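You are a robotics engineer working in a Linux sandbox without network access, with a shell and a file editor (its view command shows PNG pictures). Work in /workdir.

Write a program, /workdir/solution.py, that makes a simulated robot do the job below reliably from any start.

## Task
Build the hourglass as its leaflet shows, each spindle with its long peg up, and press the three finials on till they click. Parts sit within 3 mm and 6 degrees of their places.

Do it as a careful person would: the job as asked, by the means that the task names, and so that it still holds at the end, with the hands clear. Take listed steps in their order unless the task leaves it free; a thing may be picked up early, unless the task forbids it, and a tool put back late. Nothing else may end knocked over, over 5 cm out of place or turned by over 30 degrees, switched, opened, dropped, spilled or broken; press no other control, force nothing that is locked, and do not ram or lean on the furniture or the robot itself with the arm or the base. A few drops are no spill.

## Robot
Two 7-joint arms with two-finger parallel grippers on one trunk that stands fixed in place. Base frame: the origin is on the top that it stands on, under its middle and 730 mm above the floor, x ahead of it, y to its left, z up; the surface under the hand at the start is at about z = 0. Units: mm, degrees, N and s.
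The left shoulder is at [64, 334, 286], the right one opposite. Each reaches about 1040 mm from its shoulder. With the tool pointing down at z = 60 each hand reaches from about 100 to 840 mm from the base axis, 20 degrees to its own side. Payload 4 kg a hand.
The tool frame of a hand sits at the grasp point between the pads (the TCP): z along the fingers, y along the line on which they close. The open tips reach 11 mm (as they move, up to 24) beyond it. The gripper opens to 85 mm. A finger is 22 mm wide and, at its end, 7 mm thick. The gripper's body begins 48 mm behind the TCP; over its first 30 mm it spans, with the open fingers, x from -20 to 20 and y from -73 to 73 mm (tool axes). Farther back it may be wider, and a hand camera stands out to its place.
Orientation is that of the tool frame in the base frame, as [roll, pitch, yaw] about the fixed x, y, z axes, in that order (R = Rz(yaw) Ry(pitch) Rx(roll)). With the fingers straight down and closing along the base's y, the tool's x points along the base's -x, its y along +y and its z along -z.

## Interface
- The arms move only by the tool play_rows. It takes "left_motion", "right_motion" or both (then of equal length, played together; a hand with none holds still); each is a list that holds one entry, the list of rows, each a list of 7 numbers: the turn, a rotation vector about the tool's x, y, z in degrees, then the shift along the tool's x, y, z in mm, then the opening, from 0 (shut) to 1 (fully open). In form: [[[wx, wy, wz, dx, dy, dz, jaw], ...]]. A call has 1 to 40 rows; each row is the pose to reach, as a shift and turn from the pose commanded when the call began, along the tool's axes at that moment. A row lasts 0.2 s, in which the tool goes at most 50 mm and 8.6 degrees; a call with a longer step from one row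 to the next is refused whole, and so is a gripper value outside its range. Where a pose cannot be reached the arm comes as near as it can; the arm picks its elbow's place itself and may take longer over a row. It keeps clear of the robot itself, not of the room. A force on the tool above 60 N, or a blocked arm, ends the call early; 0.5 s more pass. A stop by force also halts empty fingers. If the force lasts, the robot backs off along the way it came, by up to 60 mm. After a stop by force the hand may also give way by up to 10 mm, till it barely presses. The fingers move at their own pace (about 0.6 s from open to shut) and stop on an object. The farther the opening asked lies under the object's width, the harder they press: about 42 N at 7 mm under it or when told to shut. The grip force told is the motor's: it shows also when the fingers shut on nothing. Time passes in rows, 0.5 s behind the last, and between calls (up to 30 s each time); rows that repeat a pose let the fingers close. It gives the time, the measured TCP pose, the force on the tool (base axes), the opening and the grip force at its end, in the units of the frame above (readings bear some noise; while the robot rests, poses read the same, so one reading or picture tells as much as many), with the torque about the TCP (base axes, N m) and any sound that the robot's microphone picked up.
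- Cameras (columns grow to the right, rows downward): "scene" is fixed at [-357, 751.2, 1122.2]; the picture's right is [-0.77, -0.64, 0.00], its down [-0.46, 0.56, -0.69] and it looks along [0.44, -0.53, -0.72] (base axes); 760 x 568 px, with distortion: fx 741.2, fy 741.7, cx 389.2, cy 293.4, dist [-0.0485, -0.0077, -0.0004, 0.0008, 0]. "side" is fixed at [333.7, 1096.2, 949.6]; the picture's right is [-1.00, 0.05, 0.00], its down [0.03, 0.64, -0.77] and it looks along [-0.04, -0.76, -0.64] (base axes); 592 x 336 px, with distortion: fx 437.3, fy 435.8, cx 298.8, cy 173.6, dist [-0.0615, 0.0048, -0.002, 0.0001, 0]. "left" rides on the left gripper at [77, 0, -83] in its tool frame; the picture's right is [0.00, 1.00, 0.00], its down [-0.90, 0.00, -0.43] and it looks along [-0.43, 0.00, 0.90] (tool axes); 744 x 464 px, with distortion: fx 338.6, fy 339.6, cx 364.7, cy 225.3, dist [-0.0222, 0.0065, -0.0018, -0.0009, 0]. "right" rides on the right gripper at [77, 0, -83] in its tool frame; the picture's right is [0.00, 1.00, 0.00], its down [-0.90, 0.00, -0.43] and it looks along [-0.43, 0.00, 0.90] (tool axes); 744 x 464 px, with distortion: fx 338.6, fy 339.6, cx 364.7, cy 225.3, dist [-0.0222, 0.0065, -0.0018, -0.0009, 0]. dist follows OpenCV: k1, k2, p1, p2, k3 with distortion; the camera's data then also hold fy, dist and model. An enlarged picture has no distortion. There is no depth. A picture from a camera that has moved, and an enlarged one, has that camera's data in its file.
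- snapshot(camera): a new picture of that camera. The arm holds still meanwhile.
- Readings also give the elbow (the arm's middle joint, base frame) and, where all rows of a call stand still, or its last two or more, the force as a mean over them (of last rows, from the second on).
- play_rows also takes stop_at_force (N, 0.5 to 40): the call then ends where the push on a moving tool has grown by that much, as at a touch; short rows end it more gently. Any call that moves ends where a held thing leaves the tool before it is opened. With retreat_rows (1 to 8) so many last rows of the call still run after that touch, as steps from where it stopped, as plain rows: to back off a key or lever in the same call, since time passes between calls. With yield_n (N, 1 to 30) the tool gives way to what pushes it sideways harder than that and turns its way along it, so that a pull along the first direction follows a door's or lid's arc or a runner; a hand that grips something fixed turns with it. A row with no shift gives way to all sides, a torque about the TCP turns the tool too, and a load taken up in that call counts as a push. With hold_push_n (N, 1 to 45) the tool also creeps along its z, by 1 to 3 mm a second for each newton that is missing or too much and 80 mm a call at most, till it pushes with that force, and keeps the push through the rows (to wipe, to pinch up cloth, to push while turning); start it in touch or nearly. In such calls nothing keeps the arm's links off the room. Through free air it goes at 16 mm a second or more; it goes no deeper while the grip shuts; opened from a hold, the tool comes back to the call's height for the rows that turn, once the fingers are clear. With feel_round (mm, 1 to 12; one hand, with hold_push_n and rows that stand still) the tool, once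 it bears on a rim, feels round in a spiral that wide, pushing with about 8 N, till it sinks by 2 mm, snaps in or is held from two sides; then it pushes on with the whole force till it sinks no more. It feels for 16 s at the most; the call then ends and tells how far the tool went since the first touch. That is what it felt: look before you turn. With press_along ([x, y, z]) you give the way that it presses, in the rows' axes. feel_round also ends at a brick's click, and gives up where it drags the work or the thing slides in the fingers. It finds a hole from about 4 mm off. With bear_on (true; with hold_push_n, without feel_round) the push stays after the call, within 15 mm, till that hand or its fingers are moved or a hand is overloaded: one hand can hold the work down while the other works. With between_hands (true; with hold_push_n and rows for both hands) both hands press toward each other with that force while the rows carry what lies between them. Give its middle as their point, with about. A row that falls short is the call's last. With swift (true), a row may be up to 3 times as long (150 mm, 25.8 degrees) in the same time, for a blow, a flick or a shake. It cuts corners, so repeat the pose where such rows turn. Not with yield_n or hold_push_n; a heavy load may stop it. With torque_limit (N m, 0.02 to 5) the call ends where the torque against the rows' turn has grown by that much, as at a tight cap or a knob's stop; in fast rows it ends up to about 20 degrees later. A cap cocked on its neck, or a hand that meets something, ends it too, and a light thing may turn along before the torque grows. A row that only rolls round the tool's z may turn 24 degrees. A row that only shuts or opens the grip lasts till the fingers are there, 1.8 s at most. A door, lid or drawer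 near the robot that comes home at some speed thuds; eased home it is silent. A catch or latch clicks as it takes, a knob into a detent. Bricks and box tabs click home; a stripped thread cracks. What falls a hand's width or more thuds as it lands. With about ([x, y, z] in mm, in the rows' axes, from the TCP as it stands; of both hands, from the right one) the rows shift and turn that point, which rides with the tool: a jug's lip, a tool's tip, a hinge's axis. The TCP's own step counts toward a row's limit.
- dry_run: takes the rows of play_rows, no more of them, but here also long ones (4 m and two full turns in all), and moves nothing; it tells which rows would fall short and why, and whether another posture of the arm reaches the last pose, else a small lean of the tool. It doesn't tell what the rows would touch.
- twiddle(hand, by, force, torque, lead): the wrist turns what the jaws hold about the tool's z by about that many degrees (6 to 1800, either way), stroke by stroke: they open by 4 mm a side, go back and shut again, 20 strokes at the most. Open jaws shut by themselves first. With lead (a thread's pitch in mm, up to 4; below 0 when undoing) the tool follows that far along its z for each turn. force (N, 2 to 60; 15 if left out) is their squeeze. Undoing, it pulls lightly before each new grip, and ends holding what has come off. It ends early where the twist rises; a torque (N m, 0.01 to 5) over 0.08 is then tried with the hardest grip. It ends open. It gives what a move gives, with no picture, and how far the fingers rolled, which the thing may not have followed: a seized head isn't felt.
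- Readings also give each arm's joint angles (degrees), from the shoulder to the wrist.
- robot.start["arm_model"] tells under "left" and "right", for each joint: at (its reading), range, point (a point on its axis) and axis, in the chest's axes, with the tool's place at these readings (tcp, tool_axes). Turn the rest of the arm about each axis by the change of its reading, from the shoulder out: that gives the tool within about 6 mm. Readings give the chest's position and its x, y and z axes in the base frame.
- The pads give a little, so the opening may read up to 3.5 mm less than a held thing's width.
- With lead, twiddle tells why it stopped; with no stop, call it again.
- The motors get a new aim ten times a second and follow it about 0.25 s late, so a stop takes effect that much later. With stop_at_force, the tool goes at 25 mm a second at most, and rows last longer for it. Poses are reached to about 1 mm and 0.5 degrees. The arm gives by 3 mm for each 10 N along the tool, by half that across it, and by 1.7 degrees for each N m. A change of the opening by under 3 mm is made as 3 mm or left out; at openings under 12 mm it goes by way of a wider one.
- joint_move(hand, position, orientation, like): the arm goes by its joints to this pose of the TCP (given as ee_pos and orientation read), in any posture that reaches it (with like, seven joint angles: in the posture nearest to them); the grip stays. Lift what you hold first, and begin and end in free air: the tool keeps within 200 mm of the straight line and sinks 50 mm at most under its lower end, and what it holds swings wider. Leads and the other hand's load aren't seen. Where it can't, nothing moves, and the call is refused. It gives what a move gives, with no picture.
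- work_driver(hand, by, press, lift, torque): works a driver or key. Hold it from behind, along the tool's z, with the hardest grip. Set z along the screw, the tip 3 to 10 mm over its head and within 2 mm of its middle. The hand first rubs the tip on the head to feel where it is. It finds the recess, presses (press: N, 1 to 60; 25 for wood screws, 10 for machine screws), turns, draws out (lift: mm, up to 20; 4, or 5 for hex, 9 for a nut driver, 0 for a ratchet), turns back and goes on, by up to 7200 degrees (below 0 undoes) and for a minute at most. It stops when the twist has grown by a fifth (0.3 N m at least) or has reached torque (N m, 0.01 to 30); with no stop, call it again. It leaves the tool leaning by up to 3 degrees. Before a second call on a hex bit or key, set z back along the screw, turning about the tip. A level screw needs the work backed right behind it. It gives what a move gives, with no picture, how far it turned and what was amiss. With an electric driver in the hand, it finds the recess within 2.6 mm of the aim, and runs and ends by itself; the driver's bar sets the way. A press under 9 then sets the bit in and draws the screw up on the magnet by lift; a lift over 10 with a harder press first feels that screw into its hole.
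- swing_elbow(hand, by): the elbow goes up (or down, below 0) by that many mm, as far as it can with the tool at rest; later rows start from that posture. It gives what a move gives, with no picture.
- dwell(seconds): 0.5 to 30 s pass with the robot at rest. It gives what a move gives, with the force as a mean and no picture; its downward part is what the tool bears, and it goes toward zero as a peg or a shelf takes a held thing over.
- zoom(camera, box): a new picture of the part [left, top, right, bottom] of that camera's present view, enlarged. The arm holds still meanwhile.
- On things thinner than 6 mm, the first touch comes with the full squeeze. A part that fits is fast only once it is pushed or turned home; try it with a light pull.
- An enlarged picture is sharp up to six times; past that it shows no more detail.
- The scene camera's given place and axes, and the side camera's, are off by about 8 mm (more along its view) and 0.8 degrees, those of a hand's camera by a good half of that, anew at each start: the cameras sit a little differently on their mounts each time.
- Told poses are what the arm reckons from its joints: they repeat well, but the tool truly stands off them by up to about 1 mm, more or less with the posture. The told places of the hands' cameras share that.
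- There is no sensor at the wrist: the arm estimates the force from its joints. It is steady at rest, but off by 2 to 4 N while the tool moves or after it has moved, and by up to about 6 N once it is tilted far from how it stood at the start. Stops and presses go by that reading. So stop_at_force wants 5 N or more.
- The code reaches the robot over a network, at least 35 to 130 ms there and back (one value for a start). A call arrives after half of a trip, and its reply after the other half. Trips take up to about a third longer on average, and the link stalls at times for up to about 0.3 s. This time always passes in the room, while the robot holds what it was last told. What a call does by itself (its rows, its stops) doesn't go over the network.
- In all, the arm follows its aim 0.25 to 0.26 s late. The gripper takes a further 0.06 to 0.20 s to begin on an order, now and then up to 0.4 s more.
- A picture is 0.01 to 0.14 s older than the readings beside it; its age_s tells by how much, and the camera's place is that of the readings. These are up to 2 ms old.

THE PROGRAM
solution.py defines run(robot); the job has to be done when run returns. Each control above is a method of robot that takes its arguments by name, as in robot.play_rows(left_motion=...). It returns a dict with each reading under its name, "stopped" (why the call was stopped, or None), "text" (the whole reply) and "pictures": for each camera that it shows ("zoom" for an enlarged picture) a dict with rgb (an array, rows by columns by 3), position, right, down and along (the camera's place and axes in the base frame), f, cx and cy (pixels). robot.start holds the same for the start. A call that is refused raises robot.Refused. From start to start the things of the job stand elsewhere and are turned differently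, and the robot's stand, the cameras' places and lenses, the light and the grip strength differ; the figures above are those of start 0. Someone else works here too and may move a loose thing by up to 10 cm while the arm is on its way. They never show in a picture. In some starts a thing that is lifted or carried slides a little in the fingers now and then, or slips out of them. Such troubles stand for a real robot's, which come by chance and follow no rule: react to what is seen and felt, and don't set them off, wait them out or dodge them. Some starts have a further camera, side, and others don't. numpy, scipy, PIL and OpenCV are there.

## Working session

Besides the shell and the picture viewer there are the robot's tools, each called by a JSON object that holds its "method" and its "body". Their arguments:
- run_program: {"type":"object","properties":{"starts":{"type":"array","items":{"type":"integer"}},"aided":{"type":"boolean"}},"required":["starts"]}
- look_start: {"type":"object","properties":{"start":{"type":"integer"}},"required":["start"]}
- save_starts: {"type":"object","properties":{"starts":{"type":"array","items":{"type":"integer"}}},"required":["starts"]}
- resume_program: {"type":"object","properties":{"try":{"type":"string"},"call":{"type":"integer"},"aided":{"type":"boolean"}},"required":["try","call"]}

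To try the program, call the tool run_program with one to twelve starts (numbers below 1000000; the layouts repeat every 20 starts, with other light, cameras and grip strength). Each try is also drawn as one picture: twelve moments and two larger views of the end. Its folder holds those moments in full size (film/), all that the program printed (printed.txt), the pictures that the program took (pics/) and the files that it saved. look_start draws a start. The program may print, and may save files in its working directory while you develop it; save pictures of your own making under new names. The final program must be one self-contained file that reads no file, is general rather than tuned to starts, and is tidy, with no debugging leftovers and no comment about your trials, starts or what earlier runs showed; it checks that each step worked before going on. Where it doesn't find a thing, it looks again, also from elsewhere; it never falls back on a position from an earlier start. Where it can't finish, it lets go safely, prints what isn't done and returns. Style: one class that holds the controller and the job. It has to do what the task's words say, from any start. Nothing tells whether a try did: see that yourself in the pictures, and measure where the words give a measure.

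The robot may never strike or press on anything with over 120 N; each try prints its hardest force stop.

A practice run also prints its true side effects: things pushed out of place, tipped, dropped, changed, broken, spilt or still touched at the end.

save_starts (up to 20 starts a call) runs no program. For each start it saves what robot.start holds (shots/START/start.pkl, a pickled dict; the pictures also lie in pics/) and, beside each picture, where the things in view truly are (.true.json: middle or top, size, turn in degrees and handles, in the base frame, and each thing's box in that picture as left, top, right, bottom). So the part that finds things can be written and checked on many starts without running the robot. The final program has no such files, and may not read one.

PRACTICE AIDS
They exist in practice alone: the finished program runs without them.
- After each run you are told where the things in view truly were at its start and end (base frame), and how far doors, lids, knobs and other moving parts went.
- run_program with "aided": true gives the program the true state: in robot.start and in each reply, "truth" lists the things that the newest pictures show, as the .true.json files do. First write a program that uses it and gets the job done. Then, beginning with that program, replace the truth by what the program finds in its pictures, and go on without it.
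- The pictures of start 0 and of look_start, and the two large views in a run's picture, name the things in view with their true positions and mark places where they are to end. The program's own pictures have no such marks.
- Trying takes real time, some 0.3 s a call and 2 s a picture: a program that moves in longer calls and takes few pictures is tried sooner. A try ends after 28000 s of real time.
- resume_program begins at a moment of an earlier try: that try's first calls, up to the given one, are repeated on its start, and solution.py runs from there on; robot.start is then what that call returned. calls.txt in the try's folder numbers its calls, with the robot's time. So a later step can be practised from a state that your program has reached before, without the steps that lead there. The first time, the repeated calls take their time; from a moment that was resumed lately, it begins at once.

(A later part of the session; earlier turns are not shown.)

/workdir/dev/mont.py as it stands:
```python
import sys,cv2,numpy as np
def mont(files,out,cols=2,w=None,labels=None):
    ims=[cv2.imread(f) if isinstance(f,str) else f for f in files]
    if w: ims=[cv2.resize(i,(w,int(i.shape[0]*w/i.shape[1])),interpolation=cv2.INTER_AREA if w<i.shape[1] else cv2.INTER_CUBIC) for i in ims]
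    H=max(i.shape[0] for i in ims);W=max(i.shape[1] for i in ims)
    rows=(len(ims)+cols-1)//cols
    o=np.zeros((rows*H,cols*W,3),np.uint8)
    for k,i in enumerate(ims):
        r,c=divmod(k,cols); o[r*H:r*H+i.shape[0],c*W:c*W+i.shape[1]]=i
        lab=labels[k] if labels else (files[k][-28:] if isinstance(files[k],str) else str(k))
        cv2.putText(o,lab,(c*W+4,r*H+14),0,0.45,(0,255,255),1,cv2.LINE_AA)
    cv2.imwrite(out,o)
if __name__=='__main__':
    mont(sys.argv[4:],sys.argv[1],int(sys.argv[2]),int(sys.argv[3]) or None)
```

```bash
cd /workdir; cat src/20_vision.py src/22_fit.py
```

```text
# ------------------------------------------------------------------------------------------ pictures

def camera_pose(picture):
    axes = np.array([picture['right'], picture['down'], picture['along']]).T
    return pose_of(picture['position'], Rotation.from_matrix(axes).as_matrix())


def lens_of(picture):
    return np.array([[picture['f'], 0, picture['cx']], [0, picture.get('fy', picture['f']), picture['cy']], [0, 0, 1]])


def view_of(picture):
    """A picture without distortion, as warmth (red over blue), rosiness (both over green) and lightness."""
    lens, rgb = lens_of(picture), np.asarray(picture['rgb'], np.float32)
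    maps = cv2.initUndistortRectifyMap(lens, np.array(picture.get('dist', [0.0] * 5)), None, lens, rgb.shape[1::-1], 5)
    logs = np.log(np.maximum(cv2.remap(rgb, *maps, cv2.INTER_CUBIC, borderMode=cv2.BORDER_REPLICATE), 0) + 6)
    shades = logs @ np.array([[1, 1, 1 / 3], [0, -2, 1 / 3], [-1, 1, 1 / 3]], np.float32)
    return SimpleNamespace(lens=lens, pose=camera_pose(picture), shades=shades)


def project(view, points):
    seen = (points - view.pose[:3, 3]) @ view.pose[:3, :3] @ view.lens.T
    return seen[..., :2] / np.maximum(seen[..., 2:], 1)


def rays(view, pixels):
    """Directions in the base frame, one unit deep each."""
    pixels = np.concatenate([pixels, np.ones_like(pixels[..., :1])], -1)
    return pixels @ (view.pose[:3, :3] @ np.linalg.inv(view.lens)).T


def on_level(view, pixels, height):
    along = rays(view, pixels)
    return view.pose[:3, 3] + along * (height - view.pose[2, 3]) / np.minimum(along[..., 2:], -1e-3)


def in_picture(view, pixels):
    return ((pixels > 2) & (pixels < np.array(view.shades.shape[1::-1]) - 3)).all(-1)


def shows(view, points):
    """Whether a view takes in each point, clear of the robot."""
    pixels = project(view, points)
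    inside = in_picture(view, pixels)
    inside[inside] = ~view.blind[tuple(pixels[inside].astype(int).T[::-1])]
    return inside


def covered_by(view, centres, radii):
    """The pixels that these balls hide."""
    height, width = view.shades.shape[:2]
    along = unit(rays(view, np.dstack(np.meshgrid(np.arange(1.5, width, 4), np.arange(1.5, height, 4)))))
    ranges = np.linalg.norm(centres - view.pose[:3, 3], axis=1)
    out = ranges > radii + 10
    covered = along @ (centres[out] - view.pose[:3, 3]).T > np.sqrt(ranges[out] ** 2 - radii[out] ** 2)
    return cv2.resize(covered.any(2).astype(np.uint8), (width, height), interpolation=cv2.INTER_NEAREST) > 0


def stereo_points(view, others):
    """The points of the room that a view and some others from nearby places agree on."""
    def texture(view):
        light = cv2.GaussianBlur(view.shades[..., 2], (0, 0), 1)
        return (light - cv2.GaussianBlur(light, (0, 0), 5)) * ~view.blind

    def pooled(values):
        return cv2.GaussianBlur(values, (0, 0), 3)

    fixed, nearness = texture(view)[::2, ::2], np.linspace(1 / 1400, 1 / 140, 90)
    power, scores = pooled(fixed ** 2), np.zeros((len(nearness), *fixed.shape), np.float32)
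    for other in others:
        moving, step = texture(other), np.linalg.inv(other.pose) @ view.pose
        for score, value in zip(scores, nearness):
            warp = other.lens @ (step[:3, :3] + np.outer(step[:3, 3], [0, 0, value])) @ np.linalg.inv(view.lens)
            warped = cv2.warpPerspective(moving, warp * [2, 2, 1], fixed.shape[::-1],
                                         flags=cv2.INTER_LINEAR | cv2.WARP_INVERSE_MAP)
            score += pooled(fixed * warped) / np.sqrt(power * pooled(warped ** 2) + 1e-12) / len(others)
    peak = scores.argmax(0).clip(1, len(nearness) - 2)
    before, best, after = (np.take_along_axis(scores, peak[None] + side, 0)[0] for side in (-1, 0, 1))
    rival = np.where(np.abs(np.arange(len(nearness))[:, None, None] - peak) > 3, scores, -1).max(0)
    sure = (best > 0.72) & (1 - rival > 2 * (1 - best) + 0.05) & ~view.blind[::2, ::2]
    levels = np.where(sure, 16 * (peak + summit(before, best, after)), 0).astype(np.int16)
    rows, columns = np.nonzero(cv2.filterSpeckles(levels, 0, 80, 12)[0])
    depths = 1 / np.interp(levels[rows, columns] / 16, np.arange(len(nearness)), nearness)
    return view.pose[:3, 3] + rays(view, 2.0 * np.c_[columns, rows]) * depths[:, None]


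def summit(before, here, after):
    """Where a parabola through three neighbouring values peaks."""
    return np.clip((before - after) / (2 * (before + after - 2 * here) - 1e-9), -1, 1)


def against_table(view):
    """The shades of a view less those of the table round about."""
    gain, zero = np.array([100, 100, 40], np.float32), np.array([128, 128, 0], np.float32)
    coarse = np.clip(view.shades * gain + zero, 0, 255).astype(np.uint8)
    coarse[view.blind] = np.median(coarse[~view.blind], 0)
    window = int(min(40 * view.lens[0, 0] / view.pose[2, 3], 60)) * 2 + 1
    table = cv2.resize(cv2.medianBlur(coarse[::4, ::4], window), view.blind.shape[::-1])
    return (cv2.GaussianBlur(view.shades, (0, 0), 1) - (table - zero) / gain) * ~view.blind[..., None]


def blobs_in(view):
    """Patches that stand out from the table: the convex outline and the shade of each."""
    shades = against_table(view)
    warmth, rose = shades[..., 0], cv2.GaussianBlur(shades[..., 1], (0, 0), 1.5)
    for mask in (warmth > 0.12, warmth > 0.22, warmth > 0.4, warmth > 0.65, rose > 0.05, rose < -0.05,
                 warmth < -0.08, warmth < -0.2):
        mask = cv2.morphologyEx(mask.astype(np.uint8), cv2.MORPH_OPEN, np.ones((3, 3)))
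        _, labels, boxes, _ = cv2.connectedComponentsWithStats(mask)
        for label, (left, top, width, height, area) in enumerate(boxes[1:], 1):
            if area > 30:
                patch = labels[top:top + height, left:left + width] == label
                rows, columns = np.nonzero(patch) + np.array([[top], [left]])
                outline = cv2.convexHull(np.c_[columns, rows].astype(np.float32))[:, 0]
                if area > 0.4 * cv2.contourArea(outline) > 0:
                    yield outline, np.median(shades[rows, columns], 0)


def outline_of(view, kind, pose):
    """The convex outline of what is opaque of a part."""
    return cv2.convexHull(project(view, carry_over(pose, rings_of(OPAQUE.get(kind, kind)))).astype(np.float32))[:, 0]


def without(view, parts):
    """A view in which these parts make no blobs."""
    blind = view.blind.astype(np.uint8)
    for part in parts:
        if shows(view, centre_of(part.kind, part.pose)[None])[0]:
            cv2.fillConvexPoly(blind, outline_of(view, part.kind, part.pose).astype(np.int32), 1)
    return SimpleNamespace(**vars(view) | {'blind': cv2.dilate(blind, np.ones((5, 5))) > 0})


def middle_of(outline):
    moments = cv2.moments(outline)
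    return np.array([moments['m10'], moments['m01']]) / max(moments['m00'], 1e-6)


def sightings(view, wanted):
    """The poses in which parts would look like the blobs of a view: overlap, kind, pose, best first.

    wanted: for each kind, the rests to try.
    """
    found = []
    for outline, shade in blobs_in(view):
        middle, area = middle_of(outline), cv2.contourArea(outline)
        for kind, rests in wanted.items():
            if not ((shade > SHADES[kind][0]) & (shade < SHADES[kind][1])).all():
                continue
            for height, tilt in rests:
                flat = on_level(view, outline, height)[:, :2]
                lengthwise = np.linalg.svd(flat - flat.mean(0))[2][0]
                turns = [0, 180] if kind == 'spindle' else range(0, 360, 15) if 10 < tilt < 170 else [0]
                for angle in bearing_of(lengthwise) + np.array(turns):
                    pose = pose_of(on_level(view, middle, height), turn([0, 0, angle]) @ turn([0, tilt, 0]))
                    for _ in range(3):
                        expected = outline_of(view, kind, pose)
                        pose[:3, 3] = on_level(view, project(view, pose[:3, 3]) + middle - middle_of(expected), height)
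                        if not 0.3 < cv2.contourArea(expected) / area < 3:
                            break
                    else:
                        common = cv2.intersectConvexConvex(expected, outline)[0]
                        found.append((common / (area + cv2.contourArea(expected) - common), kind, pose))
    return sorted((sighting for sighting in found if sighting[0] > 0.6), key=lambda sighting: -sighting[0])


def streaks_in(view, height=24):
    """Pale streaks as long as a spindle, also such as touch or cross: poses with x along them, the clearest first."""
    pale = np.clip(against_table(view) @ np.float32([2, -4, 2]), 0, 1)
    across, along = np.abs(np.mgrid[-14:15:2, -102:103:2])
    inside, beside = (across < 5) & (along < 88), (across > 11) | (along > 90)
    pattern = inside / inside.sum() - 0.6 * beside / beside.sum()
    middle, peaks, streaks = on_level(view, view.lens[:2, 2], height), [], []
    for angle in range(0, 180, 2):
        corner = pose_of(middle) @ spin(angle) @ pose_of([-400, -400, 0])
        warp = view.lens @ (np.linalg.inv(view.pose) @ corner)[:3, [0, 1, 3]] * [2, 2, 1]
        flat = cv2.warpPerspective(pale, warp, (400, 400), flags=cv2.INTER_LINEAR | cv2.WARP_INVERSE_MAP)
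        scores = cv2.filter2D(flat, -1, pattern)
        for row, column in np.argwhere((scores > 0.5) & (scores == cv2.dilate(scores, np.ones((9, 41))))):
            peaks.append((scores[row, column], corner @ pose_of([2 * column, 2 * row, 0])))
    for _, pose in sorted(peaks, key=lambda peak: -peak[0])[:400]:
        line = carry_over(pose, np.outer(np.linspace(-80, 80, 9), [1, 0, 0]))
        if all(np.mean(distance_to_solid(line, block('', [-88, -1, -1], [88, 1, 1], other)) < 9) < 0.45
               for other in streaks):
            streaks.append(pose)
    return streaks[:5]


def turned_to_holes(view, kind, pose):
    """A disc's pose, turned so that its holes lie on the darkest spots."""
    angles = np.arange(0, 360, 1.5)
    spots = [[HOLE_CIRCLE + x, y, FOOT_FACE if kind == 'foot' else TOP_FACE] for x in (-2, 0, 2) for y in (-2, 0, 2)]
    pixels = project(view, np.array([carry_over(pose @ spin(angle), spots) for angle in angles])).astype(np.float32)
    light = cv2.remap(view.shades[..., 2], pixels, None, cv2.INTER_LINEAR, borderMode=cv2.BORDER_REPLICATE).mean(1)
    light -= (np.roll(light, 9) + np.roll(light, -9)) / 2
    return pose @ spin(angles[light.reshape(3, -1).sum(0).argmin()])


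def visible_edges(view, bodies, screens):
    """The edges of bodies (kind, pose) that neither they nor the screens hide."""
    eye = view.pose[:3, 3]
    shapes = [(shape, pose @ place) for kind, pose in bodies
              for shape, place in [(kind, np.eye(4))] + DETAILS.get(kind, [])]
    points, across, outward = (np.concatenate(column) for column in zip(*(edges_of(*shape, eye) for shape in shapes)))
    ways = (points + 0.4 * outward)[:, None] + unit(eye - points)[:, None] * (0.08 * np.arange(3, 50)[:, None] ** 2)
    shown = in_picture(view, project(view, points))
    for kind, pose in bodies + screens:
        shown[shown] = ~within(OPAQUE.get(kind, kind), pose, ways[shown]).any(1)
    for _, pose, size in view.fingers:
        start, ends = ((place - pose[:3, 3]) @ pose[:3, :3] for place in (eye, points))
        shares = (np.array([[[-1]], [[1]]]) * size[:3] - start) / (ends - start + 1e-9)
        shown &= shares.min(0).max(1) > np.minimum(shares.max(0).min(1), 1)
    return points[shown], across[shown]


def nearest_steps(view, points, across, reach):
    """How far across each edge the picture shows a step in shade, and how well that step suits."""
    pixel = np.linalg.norm(points - view.pose[:3, 3], axis=1).mean() / view.lens[0, 0]
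    blur = max(pixel, reach / 3, 0.2)
    reach = max(reach, pixel)
    offsets = np.arange(-(count := int(5 * reach / blur) + 6), count + 1) * blur / 2
    along = np.cross(across, unit(points - view.pose[:3, 3]))
    lines = points[:, None] + across[:, None] * offsets[:, None]
    shades = cv2.blur(view.shades, (size := 2 * int(0.5 * blur / pixel + 0.4) + 1, size))
    samples = sum(cv2.remap(shades, project(view, lines + side * along[:, None]).astype(np.float32), None,
                            cv2.INTER_LINEAR, borderMode=cv2.BORDER_REPLICATE) for side in (-0.5, 0, 0.5)) / 3
    slope = np.linalg.norm(gaussian_filter1d(samples, 1.5, axis=1, order=1) * [6, 6, 4], axis=2)
    before, here, after = slope[:, :-2], slope[:, 1:-1], slope[:, 2:]
    places = offsets[1:-1] + blur / 2 * summit(before, here, after)
    faint = 0.04 + 2 * np.quantile(slope, 0.3)
    peaks = (here >= before) & (here > after)
    suits = peaks * here ** 2 / (here ** 2 + faint ** 2) * np.exp(-(places / reach) ** 2 / 2)
    best = (suits * here ** 0.5).argmax(1)[:, None]
    return np.take_along_axis(places, best, 1)[:, 0], np.take_along_axis(suits, best, 1)[:, 0]


def nudge(frame, twist):
    """The move of a shift and a turn that are given in a frame."""
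    return frame @ pose_of(twist[:3], turn(twist[3:])) @ np.linalg.inv(frame)


def effects_of(frame, view, points, across):
    """How far points go across their edges for each shift and turn of a body in its frame, and of the camera."""
    def effects(axes):
        return np.c_[across @ axes[:3, :3], np.radians(np.cross(points - axes[:3, 3], across)) @ axes[:3, :3]]

    return np.hstack([effects(frame), -effects(view.pose)])


def corrected(view, change):
    """A view with its camera shifted and turned on its mount."""
    return SimpleNamespace(**vars(view) | {'pose': view.pose @ nudge(np.eye(4), change)})


def settle(change, spread, effects, misses, weights):
    """A least squares step: the change that mends the misses and keeps within its spread."""
    weighted = (effects * spread).T * weights
    normal = weighted @ effects * spread + np.eye(12)
    return change + spread * np.linalg.solve(normal, weighted @ misses - change / spread)


def fit_bodies(views, bodies, pose, slack, screens=(), reach=3.0, frame=None):
    """Moves bodies (kind, place within the pose) as one till their edges lie on those of the views.

    slack: how far they may shift along, and turn about, the axes of the frame (the base's axes at the first body's
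    centre, if none is given). The views tell the same of their camera.
    Gives the new pose, the camera's correction, and the count and the share of the edges that were found.
    """
    frame = pose_of(centre_of(bodies[0][0], pose @ bodies[0][1])) if frame is None else frame
    change = np.zeros(12)
    for reach in np.r_[np.geomspace(reach, 0.5, 5), 0.5, 0.5]:
        moved, rows = nudge(frame, change[:6]) @ pose, []
        for view in (corrected(view, change[6:]) for view in views):
            points, across = visible_edges(view, [(kind, moved @ place) for kind, place in bodies], list(screens))
            if len(points) < 15:
                return SimpleNamespace(pose=pose, correction=np.zeros(6), count=0, share=0.0)
            rows.append((effects_of(frame, view, points, across), *nearest_steps(view, points, across, reach)))
        effects, misses, found = map(np.concatenate, zip(*rows))
        weights = found / reach ** 2 * min(TRUSTED * len(views) / len(found), 1)
        change = settle(change, np.r_[slack, views[0].slack], effects, misses, weights)
    pose = nudge(frame, change[:6]) @ pose
    return SimpleNamespace(pose=pose, correction=change[6:], count=len(found), share=found.mean())


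def hollow_end(views, pose):
    """Which end of a seat's pose has the hollow: 1 the upper, -1 the lower, 0 if no view looks squarely enough at one.

    The closed end is evenly light; at the open end the rim stands out from the hollow.
    """
    verdicts = [(0, 0)]
    for view in views:
        eye = carry_over(np.linalg.inv(pose), view.pose[:3, 3])
        end, height = (1, SEAT_HEIGHT) if eye[2] > SEAT_HEIGHT / 2 else (-1, 0)
        facing, pixel = abs(unit(eye - UP * height)[2]), np.linalg.norm(eye) / view.lens[0, 0]
        spoke = np.array([[radius, 0, height] for radius in (11, 12, 13, 16, 16.5, 17)])
        pixels = project(view, carry_over(pose, spoke @ turn([[0, 0, angle] for angle in range(0, 360, 5)])))
        if facing > 0.3 and pixel < 1.5 and in_picture(view, pixels).all():
            light = cv2.remap(view.shades[..., 2], pixels.astype(np.float32), None, cv2.INTER_LINEAR)
            hollow, rim = light.reshape(12, -1, 2, 3).mean((1, 3)).T
            verdicts.append((facing, end if np.abs(rim - hollow).mean() > 0.14 else -end))
    return max(verdicts)[1]


def fit_part(views, kind, pose, *arguments, **options):
    """The fit of one part, with the evidence that it is there: above zero, it is."""
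    fit = fit_bodies(views, [(kind, np.eye(4))], pose, *arguments, **options)
    fit.kind, fit.evidence = kind, (fit.share - LEAST_SHARE[kind]) * fit.count / len(views)
    fit.end = hollow_end([corrected(view, fit.correction) for view in views], fit.pose) if kind == 'seat' else 1
    if fit.end < 0:
        fit.pose = fit.pose @ SEAT_TURNED_OVER
    return fit


def fit_streak(views, streak):
    """The fit of a spindle to a streak, with its long peg at the end that suits better."""
    fits = []
    for angle in (0, 180):
        pose = streak @ spin(angle) @ pose_of([-(SHORT_TIP + LONG_TIP) / 2, 0, 0], turn([0, 90, 0]))
        for reach in (5, 3):
            pose = (fit := fit_part(views, 'spindle', pose, (12, 12, 12, 10, 10, 5), reach=reach)).pose
        fits.append(fit)
    return max(fits, key=lambda fit: fit.share)


def fit_camera(views, kind, poses):
    """The fit of a camera's correction to views of a part on the table, given the pose that each view suggests."""
    frame, slack, rows = pose_of(poses[0][:3, 3]), (20, 20, 0.02, 0.02, 0.02, 4), []
    for view, pose in zip(views, poses):
        points, across, _ = edges_of(kind, poses[0], view.pose[:3, 3])
        misses = ((carry_over(pose @ np.linalg.inv(poses[0]), points) - points) * across).sum(1)
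        rows.append((effects_of(frame, view, points, across), misses, np.full(len(points), 10 / len(points))))
    change = settle(np.zeros(12), np.r_[slack, CAMERA_SLACK], *map(np.concatenate, zip(*rows)))
    pose, correction = nudge(frame, change[:6]) @ poses[0], change[6:]
    for reach in (4, 3, 2):
        moved = [corrected(view, correction) for view in views]
        pose = turned_to_holes(moved[0], kind, pose) if kind in DISCS else pose
        fit = fit_part(moved, kind, at_rest(kind, pose), slack, reach=reach)
        pose, correction = fit.pose, correction + fit.correction
    fit.correction = correction
    return fit
```

```bash
cd /workdir; cat src/30_motion.py; cat dev/ed.py dev/peek.py dev/resume.py; ls; ls tries 2>/dev/null | tail -30
```

```text
class HourglassBuilder:
    """Finds the parts, moves the arms and puts the hourglass together.

    A move or a check that fails raises RuntimeError; the step is then taken up again from where things stand.
    """

    def __init__(self, robot):
        self.robot = robot
        self.state = dict(robot.start)
        chest = np.array(self.state['chest position'])
        self.arms = {hand: arm_from_model(self.state['arm_model'][hand], chest) for hand in HANDS}
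        self.jaw = dict.fromkeys(HANDS, JAW_SPAN)
        self.load = dict.fromkeys(HANDS)
        self.parts, self.serial = [], itertools.count(1)
        self.last_seen, self.clicks, self.setbacks, self.vain_searches, self.foot_confirmed = {}, 0, 0, 0, False
        self.rails, self.bumps, self.misses, self.cloud, self.clutter = [], [], [], np.zeros((0, 3)), None
        self.ground, (self.walls, self.sills, self.farthest) = 0, np.zeros((3, len(HEADINGS)))
        pictures = robot.start['pictures']
        self.mount = {hand: np.linalg.inv(self.tool(hand)) @ camera_pose(pictures[hand]) for hand in HANDS}
        self.correction = {}
        self.random = np.random.default_rng(0)

    # ------------------------------------------------------------------------------------ readings

    def call(self, control, **arguments):
        """Calls a control of the robot, keeps its readings, notices lost parts and counts clicks; a pop undoes one."""
        reply = getattr(self.robot, control)(**arguments)
        self.state.update(reply)
        sounds = ' '.join(re.findall('heard:(.*)', reply['text']))
        self.clicks += len(re.findall('snap|click', sounds)) - len(re.findall('pop', sounds))
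        for hand, load in self.load.items():
            if load and (self.width(hand) < 4 or f'({hand} hand): the held thing left' in (reply['stopped'] or '')):
                self.lose(hand)
        return reply

    def lose(self, hand):
        """Strikes off a part that has slipped out. The fingers may still touch it, so they open and go straight up."""
        load, self.load[hand], tool = self.load[hand], None, self.tool(hand)
        load.part.pose = tool @ load.pose
        self.strike_off(load.part)
        above = shifted(tool, UP * np.clip(300 - tool[2, 3], 0, 60))
        self.slide(hand, above, pace=10, opening=GRIP[load.kind][0] + 6, wait=2, stop_at_force=10)
        raise RuntimeError(f'the {load.kind} has slipped out of the {hand} hand')

    def tool(self, hand):
        rotation = Rotation.from_euler('xyz', self.state[hand + '_orientation'], degrees=True).as_matrix()
        return pose_of(self.state[hand + '_ee_pos'], rotation)

    def posture(self, hand):
        return np.array(self.state[hand + '_joint angles'])

    def width(self, hand):
        return self.state[hand + '_width']

    # --------------------------------------------------------------------------------- bookkeeping

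    def note(self, kind, pose):
        """Enters a part; it gets a place when it is built in. A spindle in the cradle tells where the rails are."""
        name = f'{kind} {next(self.serial)}'
        part = SimpleNamespace(kind=kind, name=name, pose=pose, place=None, stray=False, clicked=False)
        self.parts.append(part)
        if kind == 'foot':
            part.place = np.eye(4)
        if kind == 'spindle' and abs(pose[2, 3] - CRADLE_HEIGHT) < 1e-3:
            notches = pose_of(pose[:3, 3] * [1, 1, 0], axes_from(UP, pose[:3, 2]))
            self.rails = [rail for rail in self.rails if distance_to_solid(notches[:3, 3], rail) > 35]
            self.rails += [block('rail', [58 * side, -21, 0], [68 * side, 21, 17], notches) for side in (1, -1)]
        return part

    def strike_off(self, part):
        self.parts = [other for other in self.parts if other is not part]
        self.last_seen[part.kind] = centre_of(part.kind, part.pose)

    def missing(self):
        return [kind for kind, count in COUNTS.items() if sum(part.kind == kind for part in self.parts) < count]

    def built(self):
        return [part for part in self.parts if part.place is not None]

    def part_at(self, place):
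        return next((part for part in self.built() if np.allclose(part.place, place)), None)

    def foot(self):
        return self.part_at(np.eye(4))

    def move_assembly(self, pose):
        for part in self.built():
            part.pose = pose @ part.place

    # ------------------------------------------------------------------------------- keeping clear

    def distance_to_walls(self, points):
        """How far points lie inside the room, as far as that is known along each heading."""
        reach, heights = points[..., :2] @ HEADINGS.T, points[..., 2]
        beside, over = (self.sills - reach).min(-1), np.maximum(SILL_LOW - heights, heights - SILL_HIGH)
        return np.minimum((self.walls - reach).min(-1), np.hypot(np.maximum(beside, 0), np.maximum(over, 0)))

    def trunk(self):
        """The parts of the robot that don't move: the camera stand and the base of each arm."""
        pole = pose_of([10, 0, 85], turn([0, -14, 0]))
        solids = [cylinder('stand', np.eye(4), 50, 0, 70), block('stand', [-105, -28, 55], [86, 28, 102]),
                  cylinder('stand', pole, 26, 0, 650), cylinder('stand', pole, 110, 650, 950)]
        for hand, arm in self.arms.items():
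            solids += [cylinder(hand, pose_of(arm.shoulder), *bulk) for bulk in ((50, -286, -70), (64, -70, 50))]
        return solids

    def solids(self):
        """Everything that stands still, as cylinders and blocks."""
        held = [load.part.name for load in self.load.values() if load]
        parts = [cylinder(part.name, part.pose, *bulk) for part in self.parts if part.name not in held
                 for bulk in BULK[part.kind]]
        table = block('table', [-2000, -2000, -100], [2000, 2000, self.ground])
        return [table] + self.trunk() + parts + self.rails + self.bumps

    def room_at(self, spots, part, floor=0):
        """How far spots lie from the walls and from all that stands higher than a floor, other than this part."""
        gaps = [distance_to_solid(spots, solid) for solid in self.solids()[1:]
                if solid[0] != part.name and top_of(solid) > floor + 2.5]
        if self.clutter:
            gaps.append(self.clutter.query(spots)[0])
        return np.min(gaps + [self.distance_to_walls(spots)], 0)

    def balls(self, hand, postures, opening, load):
        """The moving part of an arm as balls: centres, radii, and which of them are finger tips or the held part."""
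        tools, places, _ = forward(self.arms[hand], postures)
        shoulder, elbow, wrist = places[:, 1, None], places[:, 3, None], places[:, 5, None]
        links = np.concatenate([shoulder + (elbow - shoulder) * np.linspace(0.3, 1, 6)[:, None],
                                elbow + (wrist - elbow) * np.linspace(0.2, 1, 5)[:, None]], 1)
        local, tips = hand_balls(opening or (GRIP[load.kind][0] if load else 0), load)
        centres = np.concatenate([links, local[:, :3] @ tools[:, :3, :3].transpose(0, 2, 1) + tools[:, None, :3, 3]], 1)
        radii = np.r_[50, 50, 50, 52, 56, 58, 54, 48, 44, 48, 52, local[:, 3]]
        return centres, radii, np.r_[np.zeros(links.shape[1], bool), tips]

    def arm_now(self, hand):
        centres, radii, _ = self.balls(hand, self.posture(hand), self.jaw[hand], self.load[hand])
        return centres[0], radii

    def clearance(self, hand, postures, opening, load, touch=(), other=None):
        """The least gap for each posture. Tips may touch the things named; other: balls of the other arm."""
        centres, radii, tips = self.balls(hand, postures, opening, load)
        least = (self.distance_to_walls(centres) - radii).min(1)
        for solid in self.solids():
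            if not (load and solid[0] == load.part.name):
                some = ~tips if solid[0] in touch else slice(8 if solid[0] == hand else 0, None)
                least = np.minimum(least, (distance_to_solid(centres[:, some], solid) - radii[some]).min(1))
        if self.clutter:
            least = np.minimum(least, (self.clutter.query(centres, distance_upper_bound=120)[0] - radii).min(1) - 8)
        own = np.linalg.norm(centres[:, 12:, None] - centres[:, None, :3], axis=3) - radii[12:, None] - radii[:3]
        least = np.minimum(least, own.min((1, 2)) - 25)
        if other is not None:
            least = np.minimum(least, gaps_to_balls(centres, radii, *other))
        return least

    # ------------------------------------------------------------------------------------ planning

    def plan(self, hand, strokes, opening, load=None, touch=(), costs=0.0, other=None, least=3.0):
        """Chooses among strokes, each a list of tool poses, and finds the postures for it.

        Returns None if no stroke is both within reach and clear. After setbacks it tries other and tighter ones.
        """
        if not len(strokes):
            return None
        arm, strokes, daring = self.arms[hand], np.array(strokes), min(self.setbacks, 6)
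        least, costs = least - daring, costs + self.random.uniform(0, 15 * daring, len(strokes))
        postures, index = rough_postures(arm, strokes[:, -1])
        keep = joint_room(arm, postures).min(1) > -5
        postures, index = postures[keep], index[keep]
        track, cost = np.zeros((len(index), 0, 7)), costs[index]
        for step in reversed(range(strokes.shape[1])):
            if not len(index):
                return None
            postures, arrived = follow(arm, postures, strokes[index, step])
            track = np.concatenate([postures[:, None], track], 1)
            keep = arrived & (joint_room(arm, postures) > [8, 5, 8, 3, 8, 5, 8]).all(1)
            postures, index, track, cost = postures[keep], index[keep], track[keep], cost[keep]
        if not len(index):
            return None
        cost = cost + np.max([awkwardness(arm, track[:, step]) for step in range(track.shape[1])], 0)
        cost += np.abs(track[:, 0] - self.posture(hand)) @ [0.12, 0.12, 0.12, 0.05, 0.08, 0.08, 0.04]
        cost += np.maximum(620 - forward(arm, track[:, -1])[1][:, 3, 2], 0) / 8
        best = None
        for batch in np.array_split(np.argsort(cost), 1 + len(cost) // 150):
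            if best and best.cost < cost[batch[0]]:
                break
            gaps = self.clearance(hand, track[batch].reshape(-1, 7), opening, load, touch, other)
            gaps = gaps.reshape(len(batch), -1)
            total = cost[batch] + 2.5 * np.maximum(30 - gaps.min(1), 0) + 2 * np.maximum(30 - gaps[:, 0], 0)
            total[(gaps.min(1) < least) | (gaps[:, 0] < least + 6)] = np.inf
            pick = np.argmin(total)
            if total[pick] < (best.cost if best else np.inf):
                chosen = batch[pick]
                best = SimpleNamespace(hand=hand, cost=total[pick], poses=strokes[index[chosen]], track=track[chosen],
                                       opening=opening, load=load)
        return best

    def detours(self, hand, start, goal, trees):
        """Stacks of postures to go round by: right above the way, then ever farther off it and off the ways found."""
        arm = self.arms[hand]
        line = np.tile(np.linspace(start, goal, 5), (5, 1))
        raised = forward(arm, line)[0]
        raised[:, 2, 3] += np.repeat([30, 60, 100, 150, 220], 5)
        postures, arrived = follow(arm, line, raised, 8)
        yield postures[arrived]
        for spread in (8, 15, 25, 40, 60):
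            yield start + (goal - start) * self.random.uniform(0, 1, (120, 1)) + self.random.normal(0, spread, (120, 7))
            reached = [way[-1] for way in min(trees, key=len)]
            yield self.random.choice(reached, 120) + self.random.normal(0, spread / 2, (120, 7))

    def route(self, hand, goal, margin):
        """Postures that lead to the goal along clear straight lines in joint space, or None."""
        arm, start, other = self.arms[hand], self.posture(hand), self.arm_now(OTHER[hand])

        def gaps(postures):
            return self.clearance(hand, postures, self.jaw[hand], self.load[hand], other=other)

        ends = np.array([start, goal])
        at_ends = gaps(ends)

        def clear(a, b):
            line = np.linspace(a, b, 2 + int(np.abs(b - a) @ [1, 1, 0.8, 0.8, 0.5, 0.5, 0.2] / 3))
            wanted = np.minimum(margin, (at_ends - 3 + np.abs(line[:, None] - ends).max(2) * margin / 50).min(1))
            return all((gaps(line[some]) >= wanted[some]).all() for some in (slice(None, None, 6), slice(None)))

        def length(*way):
            return np.linalg.norm(np.diff(way, axis=0) * [1, 1, 1, 1, 0.7, 0.7, 0.3], axis=1).sum()

        def reach(tree, via):
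            nearest = sorted(tree[1:], key=lambda way: length(way[-1], via))[:2]
            return next((way + [via] for way in tree[:1] + nearest if clear(way[-1], via)), None)

        if clear(start, goal):
            return [goal]
        trees = [[start]], [[goal]]
        for vias in self.detours(hand, start, goal, trees):
            vias = vias[joint_room(arm, vias).min(1) > 6]
            vias = vias[gaps(vias) > margin + 5] if len(vias) else vias
            for via in sorted(vias, key=lambda via: length(start, via, goal))[:25]:
                leaving, arriving = (reach(tree, via) for tree in trees)
                if leaving and arriving:
                    return leaving[1:] + arriving[-2::-1]
                for tree, way in zip(trees, (leaving, arriving)):
                    tree += [way] if way else []
        return None

    # -------------------------------------------------------------------------------------- moving

    def joint_move(self, hand, posture):
        tool = forward(self.arms[hand], posture)[0][0]
        angles = Rotation.from_matrix(tool[:3, :3]).as_euler('xyz', degrees=True)
        return self.call('joint_move', hand=hand, position=tool[:3, 3].tolist(), orientation=angles.tolist(),
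                         like=posture.tolist())

    def hop(self, hand, goal, depth=0):
        """A straight move in joint space, in pieces so short that the tool hardly leaves its chord."""
        start = self.posture(hand)
        places = forward(self.arms[hand], np.linspace(start, goal, 11))[0][:, :3, 3]
        bulge = np.linalg.norm(places - np.linspace(places[0], places[-1], 11), axis=1).max()
        if depth > 3 or (bulge < 90 and places[:, 2].min() > places[[0, -1], 2].min() - 30):
            with contextlib.suppress(self.robot.Refused):
                if self.joint_move(hand, goal)['stopped']:
                    self.back_off(hand, start)
                return
            if depth > 2:
                raise RuntimeError(f'the {hand} arm refuses its way')
        self.hop(hand, (start + goal) / 2, depth + 1)
        self.hop(hand, goal, depth + 1)

    def back_off(self, hand, posture):
        """Takes a blocked arm back the way it came. What it met high up is a fixture, to keep clear of."""
        if self.tool(hand)[2, 3] > 300:
            self.bumps.append(cylinder('bump', self.tool(hand), 60, -130, 20))
        with contextlib.suppress(self.robot.Refused):
            self.joint_move(hand, posture)
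        raise RuntimeError(f'the {hand} arm was blocked')

    def swept_by(self, plan):
        centres, radii, _ = self.balls(plan.hand, plan.track, plan.opening, plan.load)
        return centres.reshape(-1, 3), np.tile(radii, len(centres))

    def in_the_way(self, plan):
        """Whether the other arm stands in the way of a planned stroke."""
        centres, radii = self.arm_now(OTHER[plan.hand])
        return gaps_to_balls(centres[None], radii, *self.swept_by(plan))[0] < 45

    def park(self, hand, keep_off=None):
        """Raises an arm to a resting place on its own side."""
        sideways = np.sign(self.arms[hand].shoulder[1]) * np.array([100, 200, 300, 430, 580])
        spots = list(itertools.product((150, 240, 330, 440), sideways, (400, 520, 640)))
        poses = [[pose_of(spot, axes_from(-UP, x))] for spot in spots for x in ([1, 0, 0], [0, 1, 0], [0, -1, 0])]
        costs = np.repeat([abs(abs(y) - 430) / 10 for _, y, _ in spots], 3)
        other = self.arm_now(OTHER[hand])
        if keep_off is not None:
            other = np.r_[other[0], keep_off[0]], np.r_[other[1], keep_off[1] + 25]
        plan = self.plan(hand, poses, self.jaw[hand], self.load[hand], costs=costs, other=other, least=10)
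        if not plan:
            raise RuntimeError(f'there is no resting place for the {hand} arm')
        self.travel(plan, make_room=False)

    def travel(self, plan, make_room=True):
        """Brings an arm to the start of a planned stroke; the other arm makes room."""
        hand = plan.hand
        if make_room and self.in_the_way(plan):
            self.park(OTHER[hand], self.swept_by(plan))
        way = self.route(hand, plan.track[0], 25)
        if not way and make_room:
            sweep = np.r_[np.linspace(self.posture(hand), plan.track[0], 6), plan.track]
            self.park(OTHER[hand], self.swept_by(SimpleNamespace(**vars(plan) | {'track': sweep})))
            way = self.route(hand, plan.track[0], 25)
        way = way or self.route(hand, plan.track[0], 12)
        if not way:
            raise RuntimeError(f'there is no clear way for the {hand} arm')
        for posture in way:
            self.hop(hand, posture)

    def slide(self, hand, goal=None, pace=30.0, opening=None, wait=0, **options):
        """Moves the tool along a straight line, by pace mm a row, and sets the fingers."""
        if opening is not None:
            self.jaw[hand] = opening
        shift, twist = np.zeros((2, 3)) if goal is None else gap_between(self.tool(hand), goal)
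        count = int(np.clip(np.ceil(max(np.linalg.norm(shift) / pace, np.linalg.norm(twist) / 6)), 1, 40 - wait))
        shares = np.minimum(np.arange(1, count + wait + 1) / count, 1)
        rows = [[*(twist * share).tolist(), *(shift * share).tolist(), self.jaw[hand] / JAW_SPAN] for share in shares]
        return self.call('play_rows', **{hand + '_motion': [rows]}, **options)

    def rise(self, hand, by):
        self.slide(hand, shifted(self.tool(hand), UP * by), pace=15)

    def lower(self, hand, goal, above, beyond=0.0):
        """Lines the tool up above a goal and lowers it till it is there or touches. Returns the height left."""
        for height, pace in ((above, 5), (above, 5), (-beyond, 3)):
            if self.slide(hand, shifted(goal, UP * height), pace, stop_at_force=10)['stopped']:
                break
        return self.tool(hand)[2, 3] - goal[2, 3]

    def bear_down(self, hand, push, goal=None, **options):
        down = self.tool(hand)[:3, :3].T @ -UP
        self.slide(hand, goal, wait=4, hold_push_n=push, press_along=down.tolist(), **options)
def sub(f,a,b):
    f=f if '/' in f else __import__('glob').glob(f'/workdir/src/{f}*.py')[0]
    s=open(f).read(); assert s.count(a)==1,(f,s.count(a),a); open(f,'w').write(s.replace(a,b))
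def between(f,a,b,new):
    f=f if '/' in f else __import__('glob').glob(f'/workdir/src/{f}*.py')[0]
    s=open(f).read(); i=s.index(a); j=s.index(b,i+1) if b else len(s); open(f,'w').write(s[:i]+new+s[j:])
import numpy as np
def run(robot):
    print('\n'.join(l[:260] for l in robot.start['text'].split('\n') if not l.startswith(('chest','truth')) and 'joint angles' not in l and 'elbow' not in l))
    for camera in ('scene','left','right'): robot.snapshot(camera=camera)


class Resumed:
    def __init__(s,robot,start): s.robot=robot; s.start=start
    def __getattr__(s,k): return getattr(s.robot,k)
def resumed(robot,r,n):
    """The controller as it stood after call n of a logged run."""
    s=int(r.split('start')[1]); r='/workdir/runs/'+r
    B=Dev(Resumed(robot,pickle.load(open(f'/workdir/shots/{s}/start.pkl','rb')))); B.state.update(robot.start)
    d=pickle.load(open(r+'/moves.pkl','rb')); every=pickle.load(open(r+'/meta.pkl','rb')); meta=[m for m in every if m['n']<=n]
    B.walls,B.sills,B.cloud=d['walls'],d['sills'],d['cloud']; B.farthest=B.walls.copy(); B.clutter=cKDTree(d['clutter'])
    for h in HANDS:
        m=[m for m in every if m['hand']==h][-1]; D=np.linalg.inv(m['tool']@B.mount[h])@m['pose']
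        B.correction[h]=np.r_[D[:3,3],Rotation.from_matrix(D[:3,:3]).as_rotvec(degrees=True)]; B.jaw[h]=min(B.width(h),85); print(h,B.correction[h])
    first=next(m for m in meta if m['tag'] not in('','calibrate','park'))
    for k,p,b in first['parts']:
        if k=='spindle': B.note(k,p)
    B.parts=[]; cr=list(B.cradle)
    for k,p,b in meta[-1]['parts']: B.note(k,p).built=b
    B.cradle=cr; foot=B.foot()
    for p in B.parts:
        if p.built and p is not foot: p.place=min((pl for k,pl in LEAFLET if k==p.kind),key=lambda pl:np.linalg.norm((foot.pose@pl-p.pose)[:3,3])); p.clicked=True
    B.survey=lambda:None
    return B
dev
pics
runs
shots
solution.py
src
start0
v
```

```bash
cd /workdir; ls runs | tail -20; ls dev; cat dev/harness.py dev/job1.py dev/vis.py; cat runs/034_start115/printed.txt | head -40; ls runs/034_start115 ; ls runs/034_start115/pics | tail -60 | tr '\n' ' '
```

```text
028_start97
028_start98
028_start99
029_start106
030_start106
031_start106
032_start108
033_start106
034_start109
034_start110
034_start111
034_start112
034_start113
034_start114
034_start115
034_start116
034_start117
034_start118
034_start119
034_start120
S_.py
ba.py
ba2.py
ba3.py
base0.py
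build.sh
cl.py
col.py
coll1.py
coll2.py
dt1.py
ed.py
ev.sh
fake.py
final_028.py
final_034.py
geo.py
harness.py
job0.py
job1.py
job2.py
job3.py
job4.py
kin.py
lay.py
m1.py
m2.py
m3.py
mont.py
peek.py
pf1.py
piles.py
r1.py
reg.py
resume.py
sb.sh
scans.py
show.py
sim.py
sol_013.py
src_015
src_016
src_017
src_018
src_020
src_021
src_024
src_026
src_028
st1.py
st2.py
st3.py
state.py
summ.py
t1.py
t10.py
t11.py
t12.py
t13.py
t14.py
t15.py
t16.py
t17.py
t18.py
t19.py
t2.py
t20.py
t21.py
t22.py
t23.py
t24.py
t25.py
t26.py
t27.py
t28.py
t3.py
t30.py
t31.py
t32.py
t32b.py
t33.py
t34.py
t35.py
t36.py
t37.py
t38.py
t4.py
t5.py
t6.py
t7.py
t8.py
t9.py
t_kin.py
vis.py


import pickle,time,sys,traceback
np.set_printoptions(precision=2,suppress=True,linewidth=170)
KIND={'hourglass foot':'foot','cork seat':'seat','sand glass':'glass','knobbed hourglass top':'top','turned spindle':'spindle','acorn finial':'finial'}
MID={'foot':11,'seat':7,'glass':72,'top':16,'spindle':7.5,'finial':12.5}
def yaw_of(pose): return bearing_of(pose[:3,0])
class Logged(HourglassBuilder):
    n=0; verbose=True
    def __init__(self,robot):
        super().__init__(robot); self.meta=[]; self.tag=''; self.real={}; self.moves=[]
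    def call(self,control,**a):
        h=a.get('hand') or ('left' if 'left_motion' in a else 'right' if 'right_motion' in a else None); t=time.time(); q0=h and self.posture(h); w0=h and self.width(h)
        try: return super().call(control,**a)
        except self.robot.Refused as e:
            print('   REFUSED',control,str(e)[:150]); h=None; self.n-=1; raise
        finally:
            self.n+=1; S=self.state; self.real[control]=self.real.get(control,0)+time.time()-t
            if h:
                self.n+=0; self.moves.append((self.n,control,h,q0,self.posture(h),max(w0,self.width(h)),S['t']))
                extra=[l[:110] for l in S['text'].split('\n') if not l.startswith(('t:','left_','right_','chest','truth','head pan','force stops so','stops so')) and 'joints allow' not in l]
                print(f"  #{self.n} {control[:1]}{h[0]} t{S['t']:.0f}",*S[h+'_ee_pos'],'F',*S[h+'_ft_force'],'w',S[h+'_width'],f'({time.time()-t:.0f}s)',*extra)
    def view(self,hand,*a,**k):
        v=super().view(hand,*a,**k); v.n=self.n
        self.meta.append(dict(n=self.n,tag=self.tag,hand=hand,pose=v.pose,lens=v.lens,slack=v.slack,tool=self.tool(hand),fingers=v.fingers,balls=v.balls,truth=self.state.get('truth'),parts=[(p.kind,p.pose.copy(),p.place is not None) for p in self.parts],load=self.load[hand] and (self.load[hand].part.kind,self.load[hand].pose.copy())))
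        return v
    def true_off(self,kind,pose):
        self.known=getattr(self,'known',{})
        ts=[t for t in self.state.get('truth') or [] if KIND.get(t['name'])==kind]
        if not ts: return 'untold'
        c=carry_over(pose,[0,0,MID[kind]]); t=min(ts,key=lambda t:np.linalg.norm(t['centre']-c)); s=f"off {np.round(c-t['centre'],1)}"
        if kind in('foot','top'): s+=f" yaw {(yaw_of(pose)-t['yaw']-90+60)%120-60:.1f}"
        if kind=='spindle' and abs(pose[2,2])<.5: s+=f" yaw {(np.degrees(np.arctan2(pose[1,2],pose[0,2]))-t['yaw']-90+180)%360-180:.1f}"
        return s+f" tilt {angle_between(pose[:3,2],UP):.1f}/{t['tilt']}"
def logged_run(cls,robot):
    t=time.time(); out=sys.stdout; sys.stdout=open('log.txt','w',buffering=1); d=cls(robot)
    try: m=d.job()
    except Exception as e: traceback.print_exc(file=sys.stdout); m=repr(e)
    pickle.dump(d.meta,open('meta.pkl','wb')); pickle.dump(dict(moves=d.moves,arms=d.arms,walls=d.walls,sills=d.sills,cloud=d.cloud,clutter=d.clutter and d.clutter.data),open('moves.pkl','wb')); print({k:round(v) for k,v in d.real.items()})
    sys.stdout.close(); sys.stdout=out; print(m,'real',round(time.time()-t),'cpu',round(time.process_time()))


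def _wrap(name):
    def f(self,*a,**k):
        desc=' '.join(x if isinstance(x,str) else getattr(x,'name',None) or getattr(x,'hand','') for x in a if not isinstance(x,(list,np.ndarray,dict,tuple)))
        print(f'> {name} {desc}'); old,self.tag=self.tag,name; t=time.process_time()
        try: return getattr(super(Dev,self),name)(*a,**k)
        finally: self.tag=old
    return f
_fit_part=fit_part; LAST=[]
def fit_part(*a,**k):
    f=_fit_part(*a,**k); LAST.append(f); return f
_fit_bodies=fit_bodies; BODIES=[]
def fit_bodies(*a,**k):
    f=_fit_bodies(*a,**k); BODIES.append(f); return f
_fit_camera=fit_camera
def fit_camera(*a):
    f=_fit_camera(*a); print('   camera',f.kind,f'{f.share:.2f}',f.correction); return f
class Dev(Logged):
    for _n in 'calibrate search find_assembly review push_clear fetch take hand_over set_down insert press_home park'.split(): locals()[_n]=_wrap(_n)
    def note(self,kind,pose):
        p=super().note(kind,pose); print('   noted',p.name,centre_of(kind,pose),self.true_off(kind,pose)); return p
    def measure_part(self,hand,part):
        old=part.pose; del LAST[:]
        try: super().measure_part(hand,part)
        finally: print('   PART',part.kind,'shares',*[f'{f.share:.2f}' for f in LAST],'moved',part.pose[:3,3]-old[:3,3],self.true_off(part.kind,part.pose))
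    def measure_load(self,hand):
        L=self.load[hand]; old=L.pose; del LAST[:]
        super().measure_load(hand)
        print('   LOAD',L.kind,f'share {max(f.share for f in LAST[:18 if L.kind=="glass" else 6]):.2f} best {max(f.share for f in LAST):.2f} n {LAST[0].count}','moved',centre_of(L.kind,L.pose)-centre_of(L.kind,old),f'{angle_between(L.pose[:3,2],old[:3,2]):.1f}',self.true_off(L.kind,self.tool(hand)@L.pose))
    def measure_hosts(self,views,kind,*a):
        old=self.foot().pose; del BODIES[:]; r=super().measure_hosts(views,kind,*a); new=self.foot().pose
        print('   HOSTS',kind,r,f'share {BODIES[0].share:.2f}/{BODIES[-1].share:.2f} n {BODIES[0].count} fits {len(BODIES)}','moved',new[:3,3]-old[:3,3],f'{yaw_of(new)-yaw_of(old):.1f}',self.true_off('foot',new)); return r
    def in_place(self,views,kind,place):
        r=super().in_place(views,kind,place); f=LAST[-1]
        print('   PLACED',kind,r,f'share {f.share:.2f} n {f.count} tilt {angle_between(f.pose[:3,2],UP):.1f}',self.true_off(kind,f.pose)); return r
    def examine(self,find,view):
        print('   EXAMINE',find.kind,centre_of(find.kind,find.pose),f'share {find.share:.2f}'); fits=list(super().examine(find,view))
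        for f in sorted(fits,key=lambda f:-f.merit)[:4]: print(f'      merit {f.merit:.2f}',centre_of(f.kind,f.pose),self.true_off(f.kind,f.pose))
        return fits
    def lower(self,hand,goal,*a):
        r=super().lower(hand,goal,*a); print('   lowered, left',self.tool(hand)[:3,3]-goal[:3,3]); return r
    def job(self):
        try: self.build()
        finally: self.finish()
        undone=self.undone()
        return f"undone {undone} sim {self.state['t']:.0f} calls {self.n} setbacks {open('log.txt').read().count('Setback')}"
def run(robot): logged_run(Dev,robot)
import sys; sys.path[:0]=['.','dev']
import pickle,time,json,cv2,numpy as np
from mont import mont; from lay import things
import solution as S
from types import SimpleNamespace
np.set_printoptions(precision=2,suppress=True,linewidth=170)
def loadv(path):
    path=path.replace('.png',''); d=json.load(open(path+'.json')); d['rgb']=cv2.imread(path+'.png')[:,:,::-1]
    v=S.view_of(d); v.blind=np.zeros(v.shades.shape[:2],bool); return v
def bgr(v):
    L=v.shades@np.linalg.inv(np.array([[1,1,1/3],[0,-2,1/3],[-1,1,1/3]])); im=np.exp(L)-6
    return np.ascontiguousarray(np.clip(im*(200/np.quantile(im,.98)),0,255)[:,:,::-1]).astype(np.uint8)
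def draw(v,bodies,screens=(),im=None,col=None,k=1,reach=.5):
    im=cv2.resize(bgr(v),None,fx=k,fy=k,interpolation=cv2.INTER_CUBIC) if im is None else im
    p,a=S.visible_edges(v,bodies,list(screens))
    if len(p)<2: return im
    t,w=S.nearest_steps(v,p,a,reach)
    for q,ww in zip(S.project(v,p),w): cv2.circle(im,tuple((((q+.5)*k-.5)*8).astype(int)),8,col or ((0,255,0) if ww>.4 else (0,0,255)),-1,cv2.LINE_AA,3)
    return im
def crop(v,im,bodies,k=1,pad=15):
    p=np.concatenate([S.project(v,S.edges_of(kd,ps,v.pose[:3,3])[0]) for kd,ps in bodies])*k
    lo=np.maximum(p.min(0)-pad,0).astype(int); hi=(p.max(0)+pad).astype(int); return im[lo[1]:hi[1],lo[0]:hi[0]]
def fitbox(im,w,h):
    f=min(w/im.shape[1],h/im.shape[0]); return cv2.resize(im,None,fx=f,fy=f,interpolation=cv2.INTER_AREA if f<1 else cv2.INTER_CUBIC)
KIND={'hourglass foot':'foot','cork seat':'seat','sand glass':'glass','knobbed hourglass top':'top','turned spindle':'spindle','acorn finial':'finial'}
def true_pose(t):
    k=KIND[t['name']]; c=np.array(t['centre'],float)
    if k=='spindle':
        ax=S.turn([0,0,t['yaw']])@[0,1,0]; return S.pose_of(c-7.5*ax,S.axes_from(ax,S.UP))
    return S.pose_of(c*[1,1,0])@S.spin(t['yaw']+90)
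def true_parts(s): return [(KIND[t['name']],true_pose(t)) for t in things(s) if t['name'] in KIND]
import glob,os
def load_run(r,pred=lambda m:True):
    meta=pickle.load(open(r+'/meta.pkl','rb'))
    fs=[f for f in sorted(glob.glob(r+'/pics/*.png'),key=lambda f:int(os.path.basename(f).split('_')[0])) if not os.path.basename(f).startswith('000')]
    assert len(fs)==len(meta),(len(fs),len(meta))
    out=[]
    for m,f in zip(meta,fs):
        if pred(m):
            v=loadv(f); v.told=v.pose; v.slack=np.array(m['slack'])[:6]; v.hand=m['hand']; v.pose=m['pose']; v.fingers=m['fingers']; v.balls=m['balls']; v.blind=S.covered_by(v,*v.balls); v.m=m; v.file=f; out.append(v)
    return out
Setback: the left hand has missed the seat.
Setback: the glass has slipped out of the left hand.
Setback: the spindle has slipped out of the right hand.
Setback: there is no spot to set the spindle on.
Setback: there is no spot to set the spindle on.
Setback: there is no spot to set the spindle on.
Setback: the spindle does not come to rest in its place.
The hourglass is built.
calls.txt
film
film.png
pics
printed.txt
solution.py
316_zoom.json 316_zoom.png 317_zoom.json 317_zoom.png 324_zoom.json 324_zoom.png 330_right.json 330_right.png 342_zoom.json 342_zoom.png 353_zoom.json 353_zoom.png 354_zoom.json 354_zoom.png 365_zoom.json 365_zoom.png 366_zoom.json 366_zoom.png 373_zoom.json 373_zoom.png 380_right.json 380_right.png 391_zoom.json 391_zoom.png 404_zoom.json 404_zoom.png 405_zoom.json 405_zoom.png 411_zoom.json 411_zoom.png 424_left.json 424_left.png 435_zoom.json 435_zoom.png 436_zoom.json 436_zoom.png 443_zoom.json 443_zoom.png 448_left.json 448_left.png 460_zoom.json 460_zoom.png 461_zoom.json 461_zoom.png 469_zoom.json 469_zoom.png 472_zoom.json 472_zoom.png 482_left.json 482_left.png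 493_zoom.json 493_zoom.png 494_zoom.json 494_zoom.png 507_right.json 507_right.png 517_zoom.json 517_zoom.png 518_zoom.json 518_zoom.png 
```

```bash
cd /workdir; sed -n 190,240p runs/034_start115/calls.txt | cut -c1-220; cat runs/034_start115/pics/236_right.json; df -h /workdir | tail -1
```

```text
190 343.1 s joint_move
191 344.2 s play_rows
192 344.3 s snapshot
193 345.3 s play_rows
194 348.1 s play_rows
195 348.8 s play_rows
196 351.2 s play_rows
197 352.9 s play_rows
198 354.8 s play_rows
199 358.2 s play_rows
200 361.8 s joint_move
201 365.4 s joint_move
202 366.2 s joint_move
203 369.6 s joint_move
204 370.4 s play_rows
205 370.4 s snapshot
206 371.6 s play_rows
207 371.6 s snapshot
208 372.8 s play_rows
209 372.9 s snapshot
210 387.5 s joint_move
211 388.7 s play_rows
212 388.7 s snapshot
213 390.2 s play_rows
214 392.8 s play_rows
215 393.5 s play_rows
216 395.9 s play_rows
217 397.6 s play_rows
218 399.0 s play_rows
219 404.3 s joint_move
220 408.3 s joint_move
221 414.5 s joint_move
222 415.9 s play_rows
223 415.9 s zoom
224 417.2 s play_rows
225 419.9 s play_rows
226 421.7 s play_rows
227 423.2 s play_rows
228 424.6 s play_rows
229 426.4 s joint_move
230 429.8 s play_rows
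231 433.5 s joint_move
232 435.5 s joint_move
233 437.3 s joint_move
234 439.9 s joint_move
235 442.4 s joint_move
236 445.0 s joint_move
237 448.4 s joint_move
238 452.1 s joint_move
239 453.2 s play_rows
240 453.3 s snapshot
{"position": [269.6, -196.6, 401.1], "right": [-0.9857, -0.0032, 0.1688], "down": [0.0265, 0.9845, 0.1734], "along": [-0.1668, 0.1753, -0.9703], "f": 338.6, "cx": 364.7, "cy": 225.3, "fy": 339.6, "dist": [-0.0222, 0.0065, -0.0018, -0.0009, 0], "model": "radial", "age_s": 0.041}/dev/vda        252G  3.2G   79G   4% /
```

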